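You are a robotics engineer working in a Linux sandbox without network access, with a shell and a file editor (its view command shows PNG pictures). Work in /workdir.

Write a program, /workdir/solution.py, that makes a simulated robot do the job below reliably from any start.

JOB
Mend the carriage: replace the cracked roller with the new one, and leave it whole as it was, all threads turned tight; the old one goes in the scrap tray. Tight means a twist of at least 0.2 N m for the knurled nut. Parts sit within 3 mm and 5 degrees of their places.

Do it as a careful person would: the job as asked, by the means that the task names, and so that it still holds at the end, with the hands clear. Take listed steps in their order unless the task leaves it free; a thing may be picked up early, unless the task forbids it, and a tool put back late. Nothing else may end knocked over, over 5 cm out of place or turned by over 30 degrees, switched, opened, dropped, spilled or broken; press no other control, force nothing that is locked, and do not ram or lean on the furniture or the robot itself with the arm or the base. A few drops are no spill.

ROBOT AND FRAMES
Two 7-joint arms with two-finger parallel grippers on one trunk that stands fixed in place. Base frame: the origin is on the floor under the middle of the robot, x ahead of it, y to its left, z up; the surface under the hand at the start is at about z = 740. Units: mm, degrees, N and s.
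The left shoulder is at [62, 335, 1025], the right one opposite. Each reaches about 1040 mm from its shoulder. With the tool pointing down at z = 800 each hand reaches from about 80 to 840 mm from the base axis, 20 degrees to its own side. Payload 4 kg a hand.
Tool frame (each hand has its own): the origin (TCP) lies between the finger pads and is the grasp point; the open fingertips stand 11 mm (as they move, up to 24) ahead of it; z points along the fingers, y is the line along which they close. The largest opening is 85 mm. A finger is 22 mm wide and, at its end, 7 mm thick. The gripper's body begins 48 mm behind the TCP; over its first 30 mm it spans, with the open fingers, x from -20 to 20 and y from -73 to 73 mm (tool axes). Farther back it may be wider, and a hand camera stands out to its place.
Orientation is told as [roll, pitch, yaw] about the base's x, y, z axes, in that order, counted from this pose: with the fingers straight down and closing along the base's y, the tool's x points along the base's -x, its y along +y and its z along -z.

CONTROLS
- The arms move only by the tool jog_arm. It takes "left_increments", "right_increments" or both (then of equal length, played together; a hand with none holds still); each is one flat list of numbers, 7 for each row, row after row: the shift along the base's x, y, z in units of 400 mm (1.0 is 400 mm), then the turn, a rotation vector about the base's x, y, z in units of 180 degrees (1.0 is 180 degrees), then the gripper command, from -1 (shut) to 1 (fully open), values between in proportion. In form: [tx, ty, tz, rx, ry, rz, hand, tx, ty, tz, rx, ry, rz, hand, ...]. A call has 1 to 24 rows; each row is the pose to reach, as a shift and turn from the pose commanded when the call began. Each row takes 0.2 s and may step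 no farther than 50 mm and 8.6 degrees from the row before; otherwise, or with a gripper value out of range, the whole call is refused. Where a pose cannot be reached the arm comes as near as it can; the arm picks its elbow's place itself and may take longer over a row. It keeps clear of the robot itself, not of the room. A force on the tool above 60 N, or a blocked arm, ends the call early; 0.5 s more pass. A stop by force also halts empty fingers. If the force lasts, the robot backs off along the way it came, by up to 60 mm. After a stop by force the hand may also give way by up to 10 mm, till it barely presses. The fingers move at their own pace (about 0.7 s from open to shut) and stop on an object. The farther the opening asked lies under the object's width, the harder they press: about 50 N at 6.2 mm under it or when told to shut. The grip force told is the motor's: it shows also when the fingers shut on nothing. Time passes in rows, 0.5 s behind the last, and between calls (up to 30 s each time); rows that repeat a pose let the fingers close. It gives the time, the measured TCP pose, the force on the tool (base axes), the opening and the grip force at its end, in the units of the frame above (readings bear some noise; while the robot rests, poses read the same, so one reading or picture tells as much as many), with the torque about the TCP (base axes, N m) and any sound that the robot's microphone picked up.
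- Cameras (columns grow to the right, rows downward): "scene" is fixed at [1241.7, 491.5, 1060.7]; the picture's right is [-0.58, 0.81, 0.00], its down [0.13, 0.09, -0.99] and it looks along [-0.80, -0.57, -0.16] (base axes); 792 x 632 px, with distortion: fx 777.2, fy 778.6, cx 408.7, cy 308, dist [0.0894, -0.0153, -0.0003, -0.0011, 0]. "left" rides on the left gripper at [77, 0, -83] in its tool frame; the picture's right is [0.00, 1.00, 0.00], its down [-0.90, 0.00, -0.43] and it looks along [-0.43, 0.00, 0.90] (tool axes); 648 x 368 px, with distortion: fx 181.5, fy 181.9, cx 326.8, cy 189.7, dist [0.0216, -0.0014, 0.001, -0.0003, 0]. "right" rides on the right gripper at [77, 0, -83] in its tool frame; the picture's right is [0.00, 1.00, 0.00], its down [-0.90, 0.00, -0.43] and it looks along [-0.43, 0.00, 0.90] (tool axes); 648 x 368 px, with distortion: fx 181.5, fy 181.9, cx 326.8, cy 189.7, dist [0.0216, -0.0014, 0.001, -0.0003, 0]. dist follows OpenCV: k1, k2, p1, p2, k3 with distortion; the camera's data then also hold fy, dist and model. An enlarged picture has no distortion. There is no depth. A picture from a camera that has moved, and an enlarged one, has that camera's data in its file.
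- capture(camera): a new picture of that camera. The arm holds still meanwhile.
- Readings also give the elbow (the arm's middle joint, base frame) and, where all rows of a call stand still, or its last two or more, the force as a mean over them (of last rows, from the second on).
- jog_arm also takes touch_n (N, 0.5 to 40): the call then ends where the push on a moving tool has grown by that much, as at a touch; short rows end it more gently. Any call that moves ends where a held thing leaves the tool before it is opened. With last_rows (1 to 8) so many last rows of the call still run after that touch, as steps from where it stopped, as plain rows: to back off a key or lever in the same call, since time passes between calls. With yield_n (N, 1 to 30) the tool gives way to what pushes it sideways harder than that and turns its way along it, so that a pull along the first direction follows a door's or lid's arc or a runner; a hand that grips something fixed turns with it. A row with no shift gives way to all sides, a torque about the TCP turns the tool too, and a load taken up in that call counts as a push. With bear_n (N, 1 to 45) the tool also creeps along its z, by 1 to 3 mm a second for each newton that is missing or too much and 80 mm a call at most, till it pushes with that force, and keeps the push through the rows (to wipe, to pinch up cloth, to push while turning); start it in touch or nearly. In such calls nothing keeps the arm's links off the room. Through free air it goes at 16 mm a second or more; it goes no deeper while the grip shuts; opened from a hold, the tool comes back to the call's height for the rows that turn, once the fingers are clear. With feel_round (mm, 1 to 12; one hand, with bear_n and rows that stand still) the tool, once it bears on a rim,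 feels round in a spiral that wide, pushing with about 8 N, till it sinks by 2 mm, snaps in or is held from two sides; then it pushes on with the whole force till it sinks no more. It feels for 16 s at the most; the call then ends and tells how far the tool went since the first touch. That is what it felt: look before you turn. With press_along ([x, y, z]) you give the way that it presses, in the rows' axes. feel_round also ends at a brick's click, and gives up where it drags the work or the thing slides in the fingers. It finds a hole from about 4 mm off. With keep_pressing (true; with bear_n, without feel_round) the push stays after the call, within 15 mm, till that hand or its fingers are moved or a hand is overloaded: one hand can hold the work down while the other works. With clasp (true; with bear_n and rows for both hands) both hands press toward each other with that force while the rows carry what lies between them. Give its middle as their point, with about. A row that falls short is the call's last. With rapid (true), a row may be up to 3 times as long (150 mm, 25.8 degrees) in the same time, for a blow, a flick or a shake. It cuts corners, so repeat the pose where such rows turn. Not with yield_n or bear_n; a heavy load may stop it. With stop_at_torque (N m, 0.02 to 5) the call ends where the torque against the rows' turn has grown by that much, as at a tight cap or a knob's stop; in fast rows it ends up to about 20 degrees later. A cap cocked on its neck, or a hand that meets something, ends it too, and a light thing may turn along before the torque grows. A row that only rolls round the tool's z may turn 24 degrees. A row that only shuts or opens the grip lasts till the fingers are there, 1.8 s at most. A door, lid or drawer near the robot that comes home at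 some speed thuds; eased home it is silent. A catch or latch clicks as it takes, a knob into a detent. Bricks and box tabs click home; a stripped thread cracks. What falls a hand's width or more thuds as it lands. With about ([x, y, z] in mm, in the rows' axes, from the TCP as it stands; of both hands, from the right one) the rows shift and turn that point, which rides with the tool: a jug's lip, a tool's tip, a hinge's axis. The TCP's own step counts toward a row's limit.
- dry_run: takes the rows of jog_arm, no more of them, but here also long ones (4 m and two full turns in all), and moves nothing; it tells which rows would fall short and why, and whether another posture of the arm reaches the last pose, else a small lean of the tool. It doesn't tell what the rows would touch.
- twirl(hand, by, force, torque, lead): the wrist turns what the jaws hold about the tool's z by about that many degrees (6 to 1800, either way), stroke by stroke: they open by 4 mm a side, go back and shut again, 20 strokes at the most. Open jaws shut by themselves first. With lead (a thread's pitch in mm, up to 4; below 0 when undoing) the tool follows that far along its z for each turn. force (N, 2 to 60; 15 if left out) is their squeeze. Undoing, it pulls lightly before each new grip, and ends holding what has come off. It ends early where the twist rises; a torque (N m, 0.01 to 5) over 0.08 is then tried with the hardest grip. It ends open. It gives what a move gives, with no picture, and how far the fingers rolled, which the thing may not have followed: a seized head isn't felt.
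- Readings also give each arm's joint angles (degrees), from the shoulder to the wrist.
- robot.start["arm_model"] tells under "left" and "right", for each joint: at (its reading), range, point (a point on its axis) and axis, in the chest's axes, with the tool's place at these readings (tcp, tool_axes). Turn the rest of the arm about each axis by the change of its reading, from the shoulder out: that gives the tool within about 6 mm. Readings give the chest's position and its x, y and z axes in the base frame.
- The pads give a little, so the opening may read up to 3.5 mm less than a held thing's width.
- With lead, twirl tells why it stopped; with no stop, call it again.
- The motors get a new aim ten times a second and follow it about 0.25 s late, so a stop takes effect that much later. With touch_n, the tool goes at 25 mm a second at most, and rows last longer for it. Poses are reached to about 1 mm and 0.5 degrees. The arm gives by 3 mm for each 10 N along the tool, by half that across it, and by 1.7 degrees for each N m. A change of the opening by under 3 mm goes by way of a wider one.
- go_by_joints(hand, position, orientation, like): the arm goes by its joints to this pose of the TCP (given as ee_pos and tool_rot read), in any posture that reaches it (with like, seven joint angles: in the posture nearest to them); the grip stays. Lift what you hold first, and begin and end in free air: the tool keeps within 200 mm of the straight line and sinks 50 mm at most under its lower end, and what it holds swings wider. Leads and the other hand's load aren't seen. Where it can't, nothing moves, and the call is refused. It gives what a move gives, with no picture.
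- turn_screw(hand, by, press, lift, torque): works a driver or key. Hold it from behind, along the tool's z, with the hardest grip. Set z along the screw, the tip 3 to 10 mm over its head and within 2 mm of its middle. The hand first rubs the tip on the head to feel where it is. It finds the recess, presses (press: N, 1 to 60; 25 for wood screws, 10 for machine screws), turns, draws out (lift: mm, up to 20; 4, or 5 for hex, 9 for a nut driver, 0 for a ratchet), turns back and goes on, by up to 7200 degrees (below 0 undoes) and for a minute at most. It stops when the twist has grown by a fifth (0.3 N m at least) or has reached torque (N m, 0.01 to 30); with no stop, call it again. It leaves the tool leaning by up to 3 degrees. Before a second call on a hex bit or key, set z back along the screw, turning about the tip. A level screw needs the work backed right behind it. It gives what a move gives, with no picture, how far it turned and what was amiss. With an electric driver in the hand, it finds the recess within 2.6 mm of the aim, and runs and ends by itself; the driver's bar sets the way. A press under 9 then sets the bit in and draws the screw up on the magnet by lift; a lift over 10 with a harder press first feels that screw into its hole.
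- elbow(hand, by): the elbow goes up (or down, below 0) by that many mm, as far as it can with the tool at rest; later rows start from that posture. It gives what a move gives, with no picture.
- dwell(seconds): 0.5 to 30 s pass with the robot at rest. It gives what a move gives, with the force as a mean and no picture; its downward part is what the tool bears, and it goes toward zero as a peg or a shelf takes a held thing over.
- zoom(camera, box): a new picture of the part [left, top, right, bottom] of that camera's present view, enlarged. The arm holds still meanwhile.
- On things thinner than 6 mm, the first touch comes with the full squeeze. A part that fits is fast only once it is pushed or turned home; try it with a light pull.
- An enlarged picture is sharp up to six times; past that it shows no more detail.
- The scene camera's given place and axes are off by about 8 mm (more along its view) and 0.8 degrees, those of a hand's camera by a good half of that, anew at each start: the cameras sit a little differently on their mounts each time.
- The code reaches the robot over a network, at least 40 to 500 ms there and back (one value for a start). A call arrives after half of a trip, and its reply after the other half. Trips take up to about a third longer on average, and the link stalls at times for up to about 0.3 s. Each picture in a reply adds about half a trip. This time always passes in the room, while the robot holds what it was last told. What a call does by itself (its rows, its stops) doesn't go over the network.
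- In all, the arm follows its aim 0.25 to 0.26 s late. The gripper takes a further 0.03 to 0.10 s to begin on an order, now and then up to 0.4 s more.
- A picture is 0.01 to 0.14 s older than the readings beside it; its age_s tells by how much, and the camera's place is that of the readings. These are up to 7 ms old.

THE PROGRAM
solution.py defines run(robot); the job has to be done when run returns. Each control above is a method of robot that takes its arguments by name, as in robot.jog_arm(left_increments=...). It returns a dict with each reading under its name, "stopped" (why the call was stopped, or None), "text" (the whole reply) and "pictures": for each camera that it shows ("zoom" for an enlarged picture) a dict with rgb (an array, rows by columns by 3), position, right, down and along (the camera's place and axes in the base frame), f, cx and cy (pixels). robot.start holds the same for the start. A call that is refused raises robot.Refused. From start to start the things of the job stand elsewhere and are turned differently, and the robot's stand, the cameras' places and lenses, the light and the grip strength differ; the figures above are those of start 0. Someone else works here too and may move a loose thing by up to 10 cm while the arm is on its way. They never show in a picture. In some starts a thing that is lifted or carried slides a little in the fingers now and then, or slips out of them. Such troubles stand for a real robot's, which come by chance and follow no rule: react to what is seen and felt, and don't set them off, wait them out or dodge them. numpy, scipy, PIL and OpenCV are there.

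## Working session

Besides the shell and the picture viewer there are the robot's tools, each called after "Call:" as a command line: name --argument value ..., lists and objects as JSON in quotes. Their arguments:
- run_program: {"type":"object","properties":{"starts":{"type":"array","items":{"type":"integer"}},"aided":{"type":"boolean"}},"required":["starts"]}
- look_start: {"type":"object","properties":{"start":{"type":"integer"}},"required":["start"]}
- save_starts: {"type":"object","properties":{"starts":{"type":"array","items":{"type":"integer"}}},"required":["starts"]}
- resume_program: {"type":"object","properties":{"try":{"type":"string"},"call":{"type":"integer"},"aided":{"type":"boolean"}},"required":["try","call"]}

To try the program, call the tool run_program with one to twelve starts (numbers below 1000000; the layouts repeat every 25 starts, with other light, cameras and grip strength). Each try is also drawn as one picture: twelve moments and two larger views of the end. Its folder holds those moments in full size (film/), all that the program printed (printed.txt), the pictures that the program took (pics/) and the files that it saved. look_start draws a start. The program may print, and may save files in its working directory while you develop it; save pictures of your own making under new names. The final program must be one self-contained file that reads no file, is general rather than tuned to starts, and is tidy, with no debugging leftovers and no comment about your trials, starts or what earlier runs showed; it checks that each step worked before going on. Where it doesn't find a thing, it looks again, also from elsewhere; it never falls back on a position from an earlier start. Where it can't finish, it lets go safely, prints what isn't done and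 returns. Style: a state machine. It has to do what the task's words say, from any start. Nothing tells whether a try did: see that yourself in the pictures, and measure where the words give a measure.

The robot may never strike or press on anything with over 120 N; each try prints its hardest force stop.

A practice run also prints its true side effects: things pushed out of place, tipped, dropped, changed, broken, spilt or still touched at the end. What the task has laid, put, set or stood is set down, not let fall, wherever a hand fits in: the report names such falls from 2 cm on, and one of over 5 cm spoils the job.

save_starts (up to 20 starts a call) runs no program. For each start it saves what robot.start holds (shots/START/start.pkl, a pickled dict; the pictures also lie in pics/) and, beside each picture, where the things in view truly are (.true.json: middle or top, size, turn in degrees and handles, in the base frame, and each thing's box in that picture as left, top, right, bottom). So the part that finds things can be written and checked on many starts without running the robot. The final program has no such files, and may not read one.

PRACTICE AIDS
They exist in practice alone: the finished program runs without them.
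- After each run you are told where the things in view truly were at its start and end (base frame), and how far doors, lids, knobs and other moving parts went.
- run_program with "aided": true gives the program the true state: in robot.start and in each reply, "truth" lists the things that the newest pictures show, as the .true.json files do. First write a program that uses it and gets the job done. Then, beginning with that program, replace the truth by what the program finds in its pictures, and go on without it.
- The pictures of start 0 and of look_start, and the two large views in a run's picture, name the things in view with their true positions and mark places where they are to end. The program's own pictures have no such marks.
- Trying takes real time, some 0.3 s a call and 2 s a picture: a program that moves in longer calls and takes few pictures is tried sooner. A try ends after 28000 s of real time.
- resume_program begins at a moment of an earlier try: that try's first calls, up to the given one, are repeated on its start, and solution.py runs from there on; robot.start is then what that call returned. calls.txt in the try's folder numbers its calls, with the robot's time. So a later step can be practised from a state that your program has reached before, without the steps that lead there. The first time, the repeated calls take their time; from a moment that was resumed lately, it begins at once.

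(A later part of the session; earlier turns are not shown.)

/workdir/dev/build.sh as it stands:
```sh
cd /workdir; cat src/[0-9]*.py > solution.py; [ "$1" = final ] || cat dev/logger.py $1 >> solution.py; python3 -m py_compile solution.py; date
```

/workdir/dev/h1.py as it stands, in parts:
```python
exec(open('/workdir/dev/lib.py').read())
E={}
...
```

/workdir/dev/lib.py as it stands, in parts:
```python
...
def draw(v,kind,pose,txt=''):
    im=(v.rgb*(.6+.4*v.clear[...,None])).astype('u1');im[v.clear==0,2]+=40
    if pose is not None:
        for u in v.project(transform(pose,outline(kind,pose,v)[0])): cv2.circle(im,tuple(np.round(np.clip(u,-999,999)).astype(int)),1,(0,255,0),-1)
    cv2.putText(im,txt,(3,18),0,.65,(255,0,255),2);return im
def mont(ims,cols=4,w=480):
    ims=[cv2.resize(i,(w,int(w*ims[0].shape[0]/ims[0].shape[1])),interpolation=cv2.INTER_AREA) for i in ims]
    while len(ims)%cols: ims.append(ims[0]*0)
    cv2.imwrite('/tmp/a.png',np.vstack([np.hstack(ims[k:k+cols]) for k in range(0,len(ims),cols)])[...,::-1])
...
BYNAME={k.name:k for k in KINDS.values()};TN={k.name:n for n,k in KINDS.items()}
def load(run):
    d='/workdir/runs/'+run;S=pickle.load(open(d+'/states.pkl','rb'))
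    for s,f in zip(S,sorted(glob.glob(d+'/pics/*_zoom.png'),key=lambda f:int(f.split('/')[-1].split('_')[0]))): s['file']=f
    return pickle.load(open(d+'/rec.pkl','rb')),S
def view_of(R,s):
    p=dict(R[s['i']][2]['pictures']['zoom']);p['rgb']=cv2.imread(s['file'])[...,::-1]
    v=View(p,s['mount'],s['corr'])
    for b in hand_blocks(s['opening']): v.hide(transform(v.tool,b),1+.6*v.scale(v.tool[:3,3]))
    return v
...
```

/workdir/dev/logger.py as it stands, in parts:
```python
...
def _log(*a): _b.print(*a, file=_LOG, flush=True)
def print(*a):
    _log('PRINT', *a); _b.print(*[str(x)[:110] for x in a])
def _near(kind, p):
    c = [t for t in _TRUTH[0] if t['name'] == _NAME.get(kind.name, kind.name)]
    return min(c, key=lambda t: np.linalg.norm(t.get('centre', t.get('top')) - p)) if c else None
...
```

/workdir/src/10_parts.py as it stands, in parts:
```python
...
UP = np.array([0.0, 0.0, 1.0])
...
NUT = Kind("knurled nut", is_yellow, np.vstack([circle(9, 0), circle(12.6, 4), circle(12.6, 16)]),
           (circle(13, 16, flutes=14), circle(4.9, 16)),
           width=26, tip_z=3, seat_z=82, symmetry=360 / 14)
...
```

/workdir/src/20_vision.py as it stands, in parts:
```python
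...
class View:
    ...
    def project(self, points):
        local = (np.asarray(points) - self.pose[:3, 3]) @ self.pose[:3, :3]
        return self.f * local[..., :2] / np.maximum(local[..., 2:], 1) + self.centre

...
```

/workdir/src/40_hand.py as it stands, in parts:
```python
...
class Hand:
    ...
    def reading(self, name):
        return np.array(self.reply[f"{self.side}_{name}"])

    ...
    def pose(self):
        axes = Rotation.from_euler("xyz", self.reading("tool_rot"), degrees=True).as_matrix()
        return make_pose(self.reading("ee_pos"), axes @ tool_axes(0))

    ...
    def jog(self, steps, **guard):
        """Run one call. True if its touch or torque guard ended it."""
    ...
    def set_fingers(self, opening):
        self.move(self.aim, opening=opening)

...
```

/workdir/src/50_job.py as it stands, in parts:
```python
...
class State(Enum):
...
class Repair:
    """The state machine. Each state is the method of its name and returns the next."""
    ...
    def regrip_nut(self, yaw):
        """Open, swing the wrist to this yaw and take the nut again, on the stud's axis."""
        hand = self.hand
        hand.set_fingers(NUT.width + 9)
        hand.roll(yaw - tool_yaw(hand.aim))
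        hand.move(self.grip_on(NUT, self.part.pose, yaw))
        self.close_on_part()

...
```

```bash
cd /workdir/runs; grep -h TWIST 009_*/log.txt; grep -l crack 009_*/log.txt | wc -l; grep -h "heard" 009_*/log.txt | grep -o "heard: [a-z, ]*" | sort | uniq -c; grep -h "DROP" 009_*/log.txt | sed 's/DROP //; s/\.[0-9]*//g; s/  */ /g; s/\[ /[/g; s/ \]/]/g; s/thread //; s/knurled //; s/brass //; s/belt //;s/ from//;s/ to / /;s/tilt /t/' | sort | awk '{k=$1; $1=""; a[k]=a[k] ";" $0} END{for(k in a) print k a[k]}'; grep -h go_by 009_*/log.txt | cut -c1-220 | head -2
```

```text
TWIST 48.4 [-0.02, -0.09, -0.18, -0.21, -0.07, -0.11, -0.26, -0.35, -0.42, -0.29, -0.25, -0.15, -0.1, -0.1, -0.13, -0.17, -0.1]
TWIST 24.7 [-0.0, -0.13, -0.15, -0.09, -0.18, -0.16, -0.16, -0.19, -0.09, 0.04, -0.17, -0.01, -0.15, -0.15, -0.07, -0.14, -0.18]
TWIST 30.3 [0.07, -0.09, -0.06, -0.15, -0.23, -0.13, -0.24, -0.24, -0.15, -0.15, -0.14, -0.13, -0.18, -0.2, 0.01, -0.14, -0.28]
TWIST 24.3 [-0.03, -0.1, -0.06, -0.11, -0.2, -0.13, -0.15, -0.11, -0.1, -0.11, -0.21, -0.11, -0.07, -0.02, -0.0, -0.13, -0.16]
TWIST 38.4 [0.05, -0.08, -0.05, -0.2, -0.15, -0.14, -0.25, -0.29, -0.32, -0.28, -0.28, -0.14, -0.1, -0.25, -0.17, -0.17, 0.04]
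TWIST 24.2 [0.02, -0.06, -0.11, -0.15, -0.19, -0.14, -0.16, -0.05, -0.09, -0.11, 0.01, -0.15, -0.12, -0.0, -0.08, -0.01, -0.11]
TWIST 24.1 [0.01, -0.07, -0.13, -0.07, -0.07, -0.03, -0.1, 0.04, -0.2, -0.01, -0.17, -0.09, -0.18, -0.1, -0.11, -0.13, -0.23]
TWIST 45.3 [0.06, -0.2, -0.14, -0.19, -0.17, -0.21, -0.28, -0.08, -0.23, -0.11, -0.28, -0.11, -0.05, -0.08, -0.15, -0.14, -0.11]
TWIST 24.2 [0.07, -0.07, -0.08, -0.09, -0.21, -0.06, -0.23, -0.19, -0.1, -0.03, -0.1, -0.13, -0.03, -0.01, -0.12, -0.14, -0.11]
TWIST 24.7 [-0.04, -0.06, -0.11, -0.17, -0.16, -0.07, -0.14, -0.07, -0.19, -0.16, -0.04, -0.06, -0.18, -0.04, -0.05, -0.13, -0.2]
10
     20 heard: pop
     31 heard: thud
      2 heard: thud, thud
cap; [-11 90 103] [-9 81 8] t0; [-12 79 135] [-26 -0 113] t0; [-12 88 135] [95 326 -732] t91; [-12 90 134] [29 53 8] t180; [-13 -51 132] [-27 -0 113] t0; [-13 90 103] [-60 58 8] t91; [-14 78 135] [-27 -0 113] t0; [-15 90 102] [-73 72 8] t91; [-17 60 134] [-23 -0 115] t34; [-21 61 136] [-29 0 115] t20; [0 54 135] [11 53 8] t0; [17 -66 136] [-23 -110 8] t0; [18 -60 135] [41 -66 8] t91; [19 49 134] [47 190 8] t91; [21 29 135] [27 0 113] t0; [21 42 134] [27 27 69] t0; [23 26 135] [48 126 8] t91; [24 21 135] [117 223 8] t0; [26 -11 135] [27 -0 113] t0; [5 43 134] [14 26 69] t0
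nut; [-0 125 102] [2 115 8] t0; [-11 94 102] [-15 83 8] t0; [-14 58 135] [-9 137 8] t0; [-23 99 102] [-23 94 8] t0; [-24 11 136] [-27 0 98] t0; [-24 12 135] [-27 -0 98] t0; [-25 12 135] [-26 -0 98] t0; [-28 14 135] [-26 -0 98] t0; [-31 94 134] [-310 -369 -727] t90; [-5 83 135] [-19 59 8] t0; [-53 76 136] lost; [-57 69 135] [26 -0 98] t0; [-66 85 134] [-27 -0 98] t0; [-94 86 134] [-299 266 13] t90; [10 -95 135] [31 -77 13] t90; [14 70 134] [22 32 69] t0; [20 47 135] [114 -20 8] t180; [5 -95 136] [9 -70 8] t0; [52 -77 136] [187 -21 8] t180; [97 -69 133] [26 -0 98] t0
new; roller [-24 -98 135] [-6 -86 7] t0; roller [-61 182 135] [17 133 7] t0; roller [115 153 130] [116 154 7] t0
cracked; roller [-10 116 135] [142 -76 7] t0; roller [109 -89 101] [100 -78 7] t0; roller [67 -100 136] [67 -52 7] t180
clamp; [-0 34 136] [0 -0 77] t0; [-24 24 135] [-0 0 77] t0; [-30 22 133] [-0 -0 77] t0; [-35 86 136] [-0 -0 77] t0; [-57 46 135] [-0 -0 77] t0; [-62 -98 135] [-35 -113 5] t0; [-9 113 135] [0 -0 77] t0; [-95 121 136] [-44 79 5] t0; [14 102 135] [106 168 5] t180; [19 -26 137] [-0 -0 77] t0
cover; [-118 118 132] [-91 91 8] t0; [-119 121 131] [-82 87 8] t0; [-123 99 131] [-56 78 8] t0; [-24 103 131] [0 -0 64] t0; [-34 62 130] [-0 -0 64] t0; [-63 101 132] [0 1 64] t0; [-63 24 134] [-2 110 17] t9; [-73 -29 130] [0 -0 64] t0; [0 92 131] [0 -0 64] t0
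collar; [-24 168 135] [-0 121 23] t0; [48 28 135] [48 27 49] t0; [68 -89 135] [128 -48 10] t90; [95 -63 135] [154 18 10] t90
  #3 go_by {'hand': 'right', 'position': [430.0, -30.0, 1120.0], 'orientation': [0, 0, -90], 'like': [15, 28, -40, 75, 18, 83, 36]} t 17.6 [ 430.2  -30.2 1119.6] [ -0.1  -0.3 -89.8] F [-0.4 -0.3  0.4] w 85.3 0.0  
  #3 go_by {'hand': 'right', 'position': [430.0, -30.0, 1119.8], 'orientation': [0, 0, -90], 'like': [15, 28, -40, 75, 18, 83, 36]} t 17.3 [ 429.5  -29.6 1119.8] [ -0.1   0.  -90.1] F [ 0.7 -1.   0.2] w 85.2 0.1  
```

```bash
cd /workdir; python3 - <<'E'
import pickle,numpy as np,glob
for d in sorted(glob.glob('runs/009_start*')):
    R=pickle.load(open(d+'/rec.pkl','rb'))
    i=next(i for i,(n,k,r) in enumerate(R) if 'stop_at_torque' in k)
    def yaw(r):
        p=np.array(r['right_ee_pos']);t=min([t for t in r['truth'] if t['name']=='knurled nut'],key=lambda t:np.linalg.norm(t['centre']-p));return int(t['yaw']%360)
    print(d[-7:],R[i+4][2]['right_grasp_force'],'start',yaw(R[i-6][2]),'undone',yaw(R[i-5][2]),'snug',yaw(R[i][2]),[yaw(R[j][2]) for j in range(i+4,i+21)])
    if d.endswith('t7'): print([(R[j][2]['right_gripper_width'],R[j][2]['right_grasp_force']) for j in range(i+4,i+21)])
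print()
for d in sorted(glob.glob('runs/00[78]_start*')):
    R=pickle.load(open(d+'/rec.pkl','rb'));o=[]
    for i,(n,k,r) in enumerate(R):
        if n=='twirl': o.append((yaw(R[i-1][2]),yaw(r),bool(r['stopped'])))
    if o: print(d[-10:],max(r.get('right_grasp_force',0) for n,k,r in R[:40]),o[:3],o[-1])
E
```

```text
_start0 48.8 start 180 undone 0 snug 171 [171, 168, 166, 165, 165, 164, 162, 160, 159, 158, 158, 158, 157, 157, 157, 157, 157]
start10 24.8 start 180 undone 0 snug 170 [171, 170, 170, 170, 169, 167, 167, 166, 166, 166, 166, 165, 165, 165, 165, 165, 165]
start27 31.8 start 180 undone 0 snug 168 [168, 167, 167, 166, 166, 165, 163, 163, 161, 161, 161, 161, 161, 161, 160, 160, 160]
start28 26.0 start 180 undone 0 snug 170 [170, 169, 169, 169, 169, 167, 166, 165, 165, 165, 165, 165, 165, 165, 165, 165, 164]
start29 38.5 start 180 undone 0 snug 171 [171, 168, 166, 165, 165, 163, 163, 161, 160, 159, 158, 158, 158, 158, 158, 158, 158]
start31 24.6 start 180 undone 0 snug 169 [169, 169, 169, 169, 168, 168, 167, 165, 165, 165, 165, 165, 165, 165, 165, 165, 165]
_start5 25.0 start 180 undone 359 snug 166 [166, 166, 166, 166, 166, 166, 165, 165, 165, 165, 165, 165, 164, 164, 164, 164, 164]
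_start6 47.0 start 180 undone 0 snug 169 [169, 167, 164, 164, 164, 164, 162, 161, 160, 159, 159, 158, 158, 158, 158, 158, 158]
_start7 24.7 start 180 undone 0 snug 172 [172, 172, 171, 171, 169, 167, 167, 166, 166, 166, 166, 165, 165, 165, 165, 165, 165]
[(25.8, 24.7), (25.8, 24.5), (25.5, 25.7), (25.5, 25.7), (25.5, 25.6), (25.5, 26.4), (25.5, 25.7), (25.9, 25.6), (25.9, 25.1), (25.9, 25.3), (25.9, 25.9), (25.9, 25.4), (25.9, 24.5), (25.9, 23.8), (25.9, 24.4), (25.9, 24.7), (25.9, 24.2)]
_start8 25.3 start 180 undone 0 snug 170 [171, 170, 170, 170, 168, 167, 166, 165, 164, 164, 164, 164, 164, 164, 164, 164, 164]

007_start8 25.3 [(34, 19, False), (19, 17, False), (18, 17, True)] (52, 39, True)
007_start9 27.1 [(55, 37, True), (346, 336, True)] (346, 336, True)
008_start0 34.1 [(55, 38, True), (14, 5, False), (5, 4, False)] (359, 359, True)
008_start1 39.3 [(55, 40, True), (6, 347, False), (347, 347, True)] (347, 347, True)
08_start11 45.3 [(51, 34, True), (71, 57, False), (57, 56, True)] (57, 56, True)
008_start2 42.1 [(28, 18, True), (10, 350, False), (350, 350, True)] (350, 350, True)
08_start25 30.3 [(50, 38, True), (3, 349, True)] (3, 349, True)
008_start3 39.9 [(52, 34, True), (18, 6, True)] (18, 6, True)
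008_start5 23.7 [(52, 37, True), (346, 335, False), (335, 334, False)] (328, 327, True)
```

```bash
cd /workdir
cat > dev/x_twist.py <<'E'


class _X(Repair):
    def make_plan(self, corner):
        Repair.make_plan(self, corner); self.plan = [self.plan[0], self.plan[2]]
    def unscrew(self):
        hand = self.hand
        def yaw(): return int(_near(NUT, hand.pose[:3, 3])['yaw'] % 360)
        def slow(a, tq): return hand.jog([(np.zeros(3), UP * a * k) for k in range(1, 21)], stop_at_torque=tq)
        o = []
        for tq in (0.06, 0.1, 0.15, 0.2, 0.25, 0.3, 0.4):
            self.regrip_nut(-150); s = slow(1.5, tq); o.append((tq, s, yaw()))
            if not s: break
        _log('TWIST undo', o); o = []
        for tq in (0.06, 0.1, 0.15, 0.2, 0.25, 0.3, 0.35, 0.4, 0.5):
            self.regrip_nut(-100); s = slow(2.5, tq); o.append((tq, s, yaw()))
        _log('TWIST slow', hand.reading('grasp_force'), o); o = []
        for tq in (0.3, 0.4, 0.5, 0.7):
            self.regrip_nut(-40); s = slow(8, tq); o.append((tq, s, yaw()))
        _log('TWIST fast', o); o = []
        for tq in (0.1, 0.2, 0.25, 0.3, 0.35, 0.4):
            self.regrip_nut(-150); s = slow(1.5, tq); o.append((tq, s, yaw()))
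            if not s: break
        _log('TWIST undo', o)
        hand.set_fingers(40); self.plan = []
        return State.CHOOSE
_CLS[0] = _X
E
sh dev/build.sh dev/x_twist.py
```

```text
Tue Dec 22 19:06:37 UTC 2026
```

Call:
run_program --starts '[7,10,0]' --aided true

```text
start 7: the program ran to its end; ended at 207 s after 184 calls; force stops 0; side effects: none; picture: runs/010_start7/film.png
truly, at the start (base frame, mm): roller middle [486.0, 18.0, 747.0], turned 72.0 degrees; brass collar middle [668.0, -130.0, 789.0], turned -180.0 degrees; roller middle [572.0, -130.0, 775.0], turned -180.0 degrees; brass collar middle [572.0, -130.0, 789.0], turned -180.0 degrees; roller middle [668.0, -184.0, 775.0], turned -180.0 degrees; brass collar middle [668.0, -184.0, 789.0], turned -180.0 degrees; roller middle [572.0, -184.0, 775.0], turned -180.0 degrees; brass collar middle [572.0, -184.0, 789.0], turned -180.0 degrees; carriage cover middle [620.0, -157.0, 804.0], turned -180.0 degrees; belt clamp middle [620.0, -157.0, 817.0], turned -180.0 degrees; knurled nut middle [647.0, -157.0, 830.0], turned -180.0 degrees; thread cap middle [647.0, -157.0, 852.0], turned -180.0 degrees; knurled nut middle [593.0, -157.0, 830.0], turned -180.0 degrees; thread cap middle [593.0, -157.0, 852.0], turned -180.0 degrees; cracked roller middle [668.0, -130.0, 775.0], turned -180.0 degrees; scrap tray top [306.0, -176.0, 744.0], turned 145.0 degrees
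truly, at the end (base frame, mm): roller middle [486.0, 18.0, 747.0], turned 72.0 degrees; brass collar middle [668.0, -130.0, 789.0], turned -180.0 degrees; roller middle [572.0, -130.0, 775.0], turned -180.0 degrees; brass collar middle [572.0, -130.0, 789.0], turned -180.0 degrees; roller middle [668.0, -184.0, 775.0], turned -180.0 degrees; brass collar middle [668.0, -184.0, 789.0], turned -180.0 degrees; roller middle [572.0, -184.0, 775.0], turned -180.0 degrees; brass collar middle [572.0, -184.0, 789.0], turned -180.0 degrees; carriage cover middle [620.0, -157.0, 804.0], turned -180.0 degrees; belt clamp middle [620.0, -157.0, 817.0], turned -180.0 degrees; knurled nut middle [647.0, -157.0, 830.0], turned -180.0 degrees; thread cap middle [647.0, -157.0, 852.0], turned -180.0 degrees; knurled nut middle [593.0, -157.0, 832.0], turned 39.0 degrees; thread cap middle [606.0, -66.0, 748.0], turned -180.0 degrees; cracked roller middle [668.0, -130.0, 775.0], turned -180.0 degrees; scrap tray top [306.0, -176.0, 744.0], turned 145.0 degrees
unscrew: row 1 steps farther than a row can; nothing moved
grasp: the hand cannot get at the knurled nut
recover: a pose was out of reach
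grasp: the hand cannot get at the knurled nut
grasp: the hand cannot get at the knurled nut
grasp: the hand cannot get at the knurled nut
grasp: the hand cannot get at the knurled nut
Not done: the knurled nut is in the carriage, to be put on the table.
give_up: a pose was out of reach

start 10: the program ran to its end; ended at 220 s after 173 calls; force stops 0; side effects: none; picture: runs/010_start10/film.png
truly, at the start (base frame, mm): roller middle [552.0, -173.0, 747.0], turned -80.0 degrees; brass collar middle [668.0, -80.0, 789.0], turned -180.0 degrees; roller middle [572.0, -80.0, 775.0], turned -180.0 degrees; brass collar middle [572.0, -80.0, 789.0], turned -180.0 degrees; roller middle [668.0, -134.0, 775.0], turned -180.0 degrees; brass collar middle [668.0, -134.0, 789.0], turned -180.0 degrees; roller middle [572.0, -134.0, 775.0], turned -180.0 degrees; brass collar middle [572.0, -134.0, 789.0], turned -180.0 degrees; carriage cover middle [620.0, -107.0, 804.0], turned -180.0 degrees; belt clamp middle [620.0, -107.0, 817.0], turned -180.0 degrees; knurled nut middle [647.0, -107.0, 830.0], turned -180.0 degrees; thread cap middle [647.0, -107.0, 852.0], turned -180.0 degrees; knurled nut middle [593.0, -107.0, 830.0], turned -180.0 degrees; thread cap middle [593.0, -107.0, 852.0], turned -180.0 degrees; cracked roller middle [668.0, -80.0, 775.0], turned -180.0 degrees; scrap tray top [427.0, -150.0, 744.0], turned -158.0 degrees
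truly, at the end (base frame, mm): roller middle [552.0, -173.0, 747.0], turned -80.0 degrees; brass collar middle [668.0, -80.0, 789.0], turned -180.0 degrees; roller middle [572.0, -80.0, 775.0], turned -180.0 degrees; brass collar middle [572.0, -80.0, 789.0], turned -180.0 degrees; roller middle [668.0, -134.0, 775.0], turned -180.0 degrees; brass collar middle [668.0, -134.0, 789.0], turned -180.0 degrees; roller middle [572.0, -134.0, 775.0], turned -180.0 degrees; brass collar middle [572.0, -134.0, 789.0], turned -180.0 degrees; carriage cover middle [620.0, -107.0, 804.0], turned -180.0 degrees; belt clamp middle [620.0, -107.0, 817.0], turned -180.0 degrees; knurled nut middle [647.0, -107.0, 830.0], turned -180.0 degrees; thread cap middle [647.0, -107.0, 852.0], turned -180.0 degrees; knurled nut middle [593.0, -107.0, 832.0], turned 41.0 degrees; thread cap middle [607.0, -15.0, 748.0], turned -180.0 degrees; cracked roller middle [668.0, -80.0, 775.0], turned -180.0 degrees; scrap tray top [427.0, -150.0, 744.0], turned -158.0 degrees
unscrew: row 1 steps farther than a row can; nothing moved
recover: a pose was out of reach
recover: a pose was out of reach
grasp: the hand cannot get at the knurled nut
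grasp: the hand cannot get at the knurled nut
grasp: the hand cannot get at the knurled nut
grasp: the hand cannot get at the knurled nut
Not done: the knurled nut is in the carriage, to be put on the table.
give_up: a pose was out of reach

start 0: the program ran to its end; ended at 243 s after 153 calls; force stops 0; side effects: none; picture: runs/010_start0/film.png
truly, at the start (base frame, mm): roller middle [822.0, -137.0, 747.0], turned -26.0 degrees; brass collar middle [668.0, -80.0, 789.0], turned -180.0 degrees; roller middle [572.0, -80.0, 775.0], turned -180.0 degrees; brass collar middle [572.0, -80.0, 789.0], turned -180.0 degrees; roller middle [668.0, -134.0, 775.0], turned -180.0 degrees; brass collar middle [668.0, -134.0, 789.0], turned -180.0 degrees; roller middle [572.0, -134.0, 775.0], turned -180.0 degrees; brass collar middle [572.0, -134.0, 789.0], turned -180.0 degrees; carriage cover middle [620.0, -107.0, 804.0], turned -180.0 degrees; belt clamp middle [620.0, -107.0, 817.0], turned -180.0 degrees; knurled nut middle [647.0, -107.0, 830.0], turned -180.0 degrees; thread cap middle [647.0, -107.0, 852.0], turned -180.0 degrees; knurled nut middle [593.0, -107.0, 830.0], turned -180.0 degrees; thread cap middle [593.0, -107.0, 852.0], turned -180.0 degrees; cracked roller middle [668.0, -80.0, 775.0], turned -180.0 degrees; scrap tray top [432.0, 37.0, 744.0], turned -86.0 degrees
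truly, at the end (base frame, mm): roller middle [822.0, -137.0, 747.0], turned -26.0 degrees; brass collar middle [668.0, -80.0, 789.0], turned -180.0 degrees; roller middle [572.0, -80.0, 775.0], turned -180.0 degrees; brass collar middle [572.0, -80.0, 789.0], turned -180.0 degrees; roller middle [668.0, -134.0, 775.0], turned -180.0 degrees; brass collar middle [668.0, -134.0, 789.0], turned -180.0 degrees; roller middle [572.0, -134.0, 775.0], turned -180.0 degrees; brass collar middle [572.0, -134.0, 789.0], turned -180.0 degrees; carriage cover middle [620.0, -107.0, 804.0], turned -180.0 degrees; belt clamp middle [620.0, -107.0, 817.0], turned -180.0 degrees; knurled nut middle [647.0, -107.0, 830.0], turned -180.0 degrees; thread cap middle [647.0, -107.0, 852.0], turned -180.0 degrees; knurled nut middle [593.0, -107.0, 832.0], turned 30.0 degrees; thread cap middle [609.0, -15.0, 748.0], turned -180.0 degrees; cracked roller middle [668.0, -80.0, 775.0], turned -180.0 degrees; scrap tray top [432.0, 37.0, 744.0], turned -86.0 degrees
unscrew: stopped in row 15 (right hand): the arm was blocked (upper arm on something outside); the commanded p
recover: stopped in row 8 (right hand): the arm was blocked; the commanded pose is now the measured one
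recover: a pose was out of reach
recover: stopped in row 3 (right hand): the held thing left the tool; the commanded pose is now the measured o
grasp: the hand cannot get at the knurled nut
grasp: the hand cannot get at the knurled nut
grasp: the hand cannot get at the knurled nut
Not done: the knurled nut is in the carriage, to be put on the table.
give_up: a pose was out of reach
```

```bash
cd /workdir; grep -h "TWIST" runs/010_*/log.txt; grep -h -o "heard: [a-z, ]*" runs/010_*/log.txt | sort | uniq -c
```

```text
TWIST undo [(0.06, True, 181), (0.1, False, 210)]
TWIST slow 48.0 [(0.06, False, 260), (0.1, False, 310), (0.15, False, 0), (0.2, False, 50), (0.25, False, 100), (0.3, False, 150), (0.35, False, 199), (0.4, False, 249), (0.5, False, 299)]
TWIST undo [(0.06, True, 180), (0.1, False, 210)]
TWIST slow 23.6 [(0.06, False, 260), (0.1, False, 310), (0.15, False, 0), (0.2, False, 50), (0.25, False, 100), (0.3, False, 150), (0.35, False, 199), (0.4, False, 249), (0.5, False, 299)]
TWIST undo [(0.06, True, 181), (0.1, False, 210)]
TWIST slow 23.6 [(0.06, False, 260), (0.1, False, 309), (0.15, False, 359), (0.2, False, 49), (0.25, False, 99), (0.3, False, 149), (0.35, False, 199), (0.4, False, 249), (0.5, False, 299)]
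      3 heard: pop
```

```bash
cd /workdir; sed -i 's/slow(2.5, tq)/slow(-2.5, tq)/; s/slow(8, tq)/slow(-8, tq)/' dev/x_twist.py; sh dev/build.sh dev/x_twist.py
```

```text
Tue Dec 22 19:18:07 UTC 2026
```

Call:
run_program --starts '[7,10,0]' --aided true

```text
start 7: the program ran to its end; ended at 246 s after 140 calls; force stops 0; side effects: none; picture: runs/011_start7/film.png
truly, at the start (base frame, mm): roller middle [486.0, 18.0, 747.0], turned 72.0 degrees; brass collar middle [668.0, -130.0, 789.0], turned -180.0 degrees; roller middle [572.0, -130.0, 775.0], turned -180.0 degrees; brass collar middle [572.0, -130.0, 789.0], turned -180.0 degrees; roller middle [668.0, -184.0, 775.0], turned -180.0 degrees; brass collar middle [668.0, -184.0, 789.0], turned -180.0 degrees; roller middle [572.0, -184.0, 775.0], turned -180.0 degrees; brass collar middle [572.0, -184.0, 789.0], turned -180.0 degrees; carriage cover middle [620.0, -157.0, 804.0], turned -180.0 degrees; belt clamp middle [620.0, -157.0, 817.0], turned -180.0 degrees; knurled nut middle [647.0, -157.0, 830.0], turned -180.0 degrees; thread cap middle [647.0, -157.0, 852.0], turned -180.0 degrees; knurled nut middle [593.0, -157.0, 830.0], turned -180.0 degrees; thread cap middle [593.0, -157.0, 852.0], turned -180.0 degrees; cracked roller middle [668.0, -130.0, 775.0], turned -180.0 degrees; scrap tray top [306.0, -176.0, 744.0], turned 145.0 degrees
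truly, at the end (base frame, mm): roller middle [486.0, 18.0, 747.0], turned 72.0 degrees; brass collar middle [668.0, -130.0, 789.0], turned -180.0 degrees; roller middle [572.0, -130.0, 775.0], turned -180.0 degrees; brass collar middle [572.0, -130.0, 789.0], turned -180.0 degrees; roller middle [668.0, -184.0, 775.0], turned -180.0 degrees; brass collar middle [668.0, -184.0, 789.0], turned -180.0 degrees; roller middle [572.0, -184.0, 775.0], turned -180.0 degrees; carriage cover middle [620.0, -157.0, 804.0], turned -180.0 degrees; belt clamp middle [620.0, -157.0, 817.0], turned -180.0 degrees; knurled nut middle [647.0, -157.0, 830.0], turned -180.0 degrees; thread cap middle [647.0, -157.0, 852.0], turned -180.0 degrees; knurled nut middle [593.0, -157.0, 830.0], turned 174.0 degrees; thread cap middle [606.0, -66.0, 748.0], turned -130.0 degrees; cracked roller middle [668.0, -130.0, 775.0], turned -180.0 degrees; scrap tray top [306.0, -176.0, 744.0], turned 145.0 degrees; leaflet middle [548.0, -408.0, 873.0], turned -172.0 degrees
The carriage is mended; the cracked roller is in the scrap tray.

start 10: the program ran to its end; ended at 249 s after 143 calls; force stops 0; side effects: none; picture: runs/011_start10/film.png
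truly, at the start (base frame, mm): roller middle [552.0, -173.0, 747.0], turned -80.0 degrees; brass collar middle [668.0, -80.0, 789.0], turned -180.0 degrees; roller middle [572.0, -80.0, 775.0], turned -180.0 degrees; brass collar middle [572.0, -80.0, 789.0], turned -180.0 degrees; roller middle [668.0, -134.0, 775.0], turned -180.0 degrees; brass collar middle [668.0, -134.0, 789.0], turned -180.0 degrees; roller middle [572.0, -134.0, 775.0], turned -180.0 degrees; brass collar middle [572.0, -134.0, 789.0], turned -180.0 degrees; carriage cover middle [620.0, -107.0, 804.0], turned -180.0 degrees; belt clamp middle [620.0, -107.0, 817.0], turned -180.0 degrees; knurled nut middle [647.0, -107.0, 830.0], turned -180.0 degrees; thread cap middle [647.0, -107.0, 852.0], turned -180.0 degrees; knurled nut middle [593.0, -107.0, 830.0], turned -180.0 degrees; thread cap middle [593.0, -107.0, 852.0], turned -180.0 degrees; cracked roller middle [668.0, -80.0, 775.0], turned -180.0 degrees; scrap tray top [427.0, -150.0, 744.0], turned -158.0 degrees
truly, at the end (base frame, mm): roller middle [552.0, -173.0, 747.0], turned -80.0 degrees; brass collar middle [668.0, -80.0, 789.0], turned -180.0 degrees; roller middle [572.0, -80.0, 775.0], turned -180.0 degrees; brass collar middle [572.0, -80.0, 789.0], turned -180.0 degrees; roller middle [668.0, -134.0, 775.0], turned -180.0 degrees; brass collar middle [668.0, -134.0, 789.0], turned -180.0 degrees; roller middle [572.0, -134.0, 775.0], turned -180.0 degrees; carriage cover middle [620.0, -107.0, 804.0], turned -180.0 degrees; belt clamp middle [620.0, -107.0, 817.0], turned -180.0 degrees; knurled nut middle [647.0, -107.0, 830.0], turned -180.0 degrees; thread cap middle [647.0, -107.0, 852.0], turned -180.0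 degrees; knurled nut middle [593.0, -107.0, 830.0], turned 163.0 degrees; thread cap middle [606.0, -15.0, 748.0], turned -179.0 degrees; cracked roller middle [668.0, -80.0, 775.0], turned -180.0 degrees; scrap tray top [427.0, -150.0, 744.0], turned -158.0 degrees; scrap tray middle [427.0, -150.0, 755.0], turned -158.0 degrees
The carriage is mended; the cracked roller is in the scrap tray.

start 0: the program ran to its end; ended at 268 s after 145 calls; force stops 0; side effects: none; picture: runs/011_start0/film.png
truly, at the start (base frame, mm): roller middle [822.0, -137.0, 747.0], turned -26.0 degrees; brass collar middle [668.0, -80.0, 789.0], turned -180.0 degrees; roller middle [572.0, -80.0, 775.0], turned -180.0 degrees; brass collar middle [572.0, -80.0, 789.0], turned -180.0 degrees; roller middle [668.0, -134.0, 775.0], turned -180.0 degrees; brass collar middle [668.0, -134.0, 789.0], turned -180.0 degrees; roller middle [572.0, -134.0, 775.0], turned -180.0 degrees; brass collar middle [572.0, -134.0, 789.0], turned -180.0 degrees; carriage cover middle [620.0, -107.0, 804.0], turned -180.0 degrees; belt clamp middle [620.0, -107.0, 817.0], turned -180.0 degrees; knurled nut middle [647.0, -107.0, 830.0], turned -180.0 degrees; thread cap middle [647.0, -107.0, 852.0], turned -180.0 degrees; knurled nut middle [593.0, -107.0, 830.0], turned -180.0 degrees; thread cap middle [593.0, -107.0, 852.0], turned -180.0 degrees; cracked roller middle [668.0, -80.0, 775.0], turned -180.0 degrees; scrap tray top [432.0, 37.0, 744.0], turned -86.0 degrees
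truly, at the end (base frame, mm): roller middle [822.0, -137.0, 747.0], turned -26.0 degrees; brass collar middle [668.0, -80.0, 789.0], turned -180.0 degrees; roller middle [572.0, -80.0, 775.0], turned -180.0 degrees; brass collar middle [572.0, -80.0, 789.0], turned -180.0 degrees; roller middle [668.0, -134.0, 775.0], turned -180.0 degrees; brass collar middle [668.0, -134.0, 789.0], turned -180.0 degrees; roller middle [572.0, -134.0, 775.0], turned -180.0 degrees; carriage cover middle [620.0, -107.0, 804.0], turned -180.0 degrees; belt clamp middle [620.0, -107.0, 817.0], turned -180.0 degrees; knurled nut middle [647.0, -107.0, 830.0], turned -180.0 degrees; thread cap middle [647.0, -107.0, 852.0], turned -180.0 degrees; knurled nut middle [593.0, -107.0, 830.0], turned 178.0 degrees; thread cap middle [608.0, -16.0, 748.0], turned -180.0 degrees; cracked roller middle [668.0, -80.0, 775.0], turned -180.0 degrees; scrap tray top [432.0, 37.0, 744.0], turned -86.0 degrees; leaflet middle [572.0, -308.0, 873.0], turned -173.0 degrees
The carriage is mended; the cracked roller is in the scrap tray.
```

```bash
cd /workdir; grep -h "TWIST" runs/011_*/log.txt; grep -h -o "heard: [a-z, ]*" runs/011_*/log.txt | sort | uniq -c
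```

```text
TWIST undo [(0.06, False, 210)]
TWIST slow 48.2 [(0.06, True, 188), (0.1, True, 181), (0.15, True, 172), (0.2, True, 169), (0.25, True, 168), (0.3, True, 166), (0.35, True, 162), (0.4, True, 161), (0.5, False, 159)]
TWIST fast [(0.3, True, 166), (0.4, True, 158), (0.5, False, 157), (0.7, False, 156)]
TWIST undo [(0.1, True, 156), (0.2, True, 156), (0.25, True, 156), (0.3, True, 156), (0.35, True, 156), (0.4, False, 178)]
TWIST undo [(0.06, True, 180), (0.1, False, 210)]
TWIST slow 24.2 [(0.06, True, 186), (0.1, True, 181), (0.15, True, 173), (0.2, True, 169), (0.25, True, 167), (0.3, False, 165), (0.35, False, 164), (0.4, False, 164), (0.5, False, 163)]
TWIST fast [(0.3, True, 162), (0.4, False, 161), (0.5, False, 161), (0.7, False, 160)]
TWIST undo [(0.1, True, 160), (0.2, True, 160), (0.25, True, 161), (0.3, False, 162)]
TWIST undo [(0.06, True, 181), (0.1, False, 210)]
TWIST slow 24.5 [(0.06, True, 185), (0.1, True, 181), (0.15, True, 175), (0.2, True, 171), (0.25, True, 168), (0.3, False, 167), (0.35, False, 165), (0.4, False, 164), (0.5, False, 163)]
TWIST fast [(0.3, False, 162), (0.4, False, 162), (0.5, False, 161), (0.7, False, 160)]
TWIST undo [(0.1, True, 160), (0.2, True, 161), (0.25, True, 162), (0.3, False, 174)]
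      3 heard: pop
```

```bash
cd /workdir
cat > dev/d1.py <<'E'
exec(open('/workdir/dev/lib.py').read())
C=[]
for d in sorted(glob.glob('/workdir/runs/009_start*')):
    run=d.split('/')[-1];R,S=load(run)
    for n in sorted({s['tag'][1] for s in S if s['tag']},reverse=True):
        sv=[s for s in S if s['tag']==('survey',n)];cl=[s for s in S if s['tag']==('close',n)]
        k=BYNAME[sv[0]['kind']];t=None
        if cl:
            v=view_of(R,cl[0]);c=np.array(v.clear.shape[::-1])/2
            ts=[t for s in cl for t in R[s['i']][2]['truth'] if t['name']==TN[k.name]]
            t=min(ts,key=lambda t:np.linalg.norm(v.project(t['centre'])-c)) if ts else None
        C.append(dict(run=run,n=n,kind=k.name,survey=sv,close=cl,truth=t,R={s['i']:R[s['i']] for s in S if s['tag'] and s['tag'][1]==n}))
pickle.dump(C,open('/workdir/dev/drops.pkl','wb'))
ims=[]
for i,c in enumerate(C):
    t=c['truth']
    if t and t['tilt']>5:
        for s in c['close'][:3:2]:
            v=view_of(c['R'],s);h,w=v.clear.shape;im=draw(v,None,None)[:,max(0,(w-h)//2):(w+h)//2].copy();im=cv2.resize(im,(260,260));cv2.putText(im,f"{i} t{t['tilt']} n{len(c['close'])}",(3,18),0,.6,(255,0,255),2);ims.append(im)
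print(len(C),len(ims));mont(ims,8,200)
E
python3 dev/d1.py
```

```text
69 30
```

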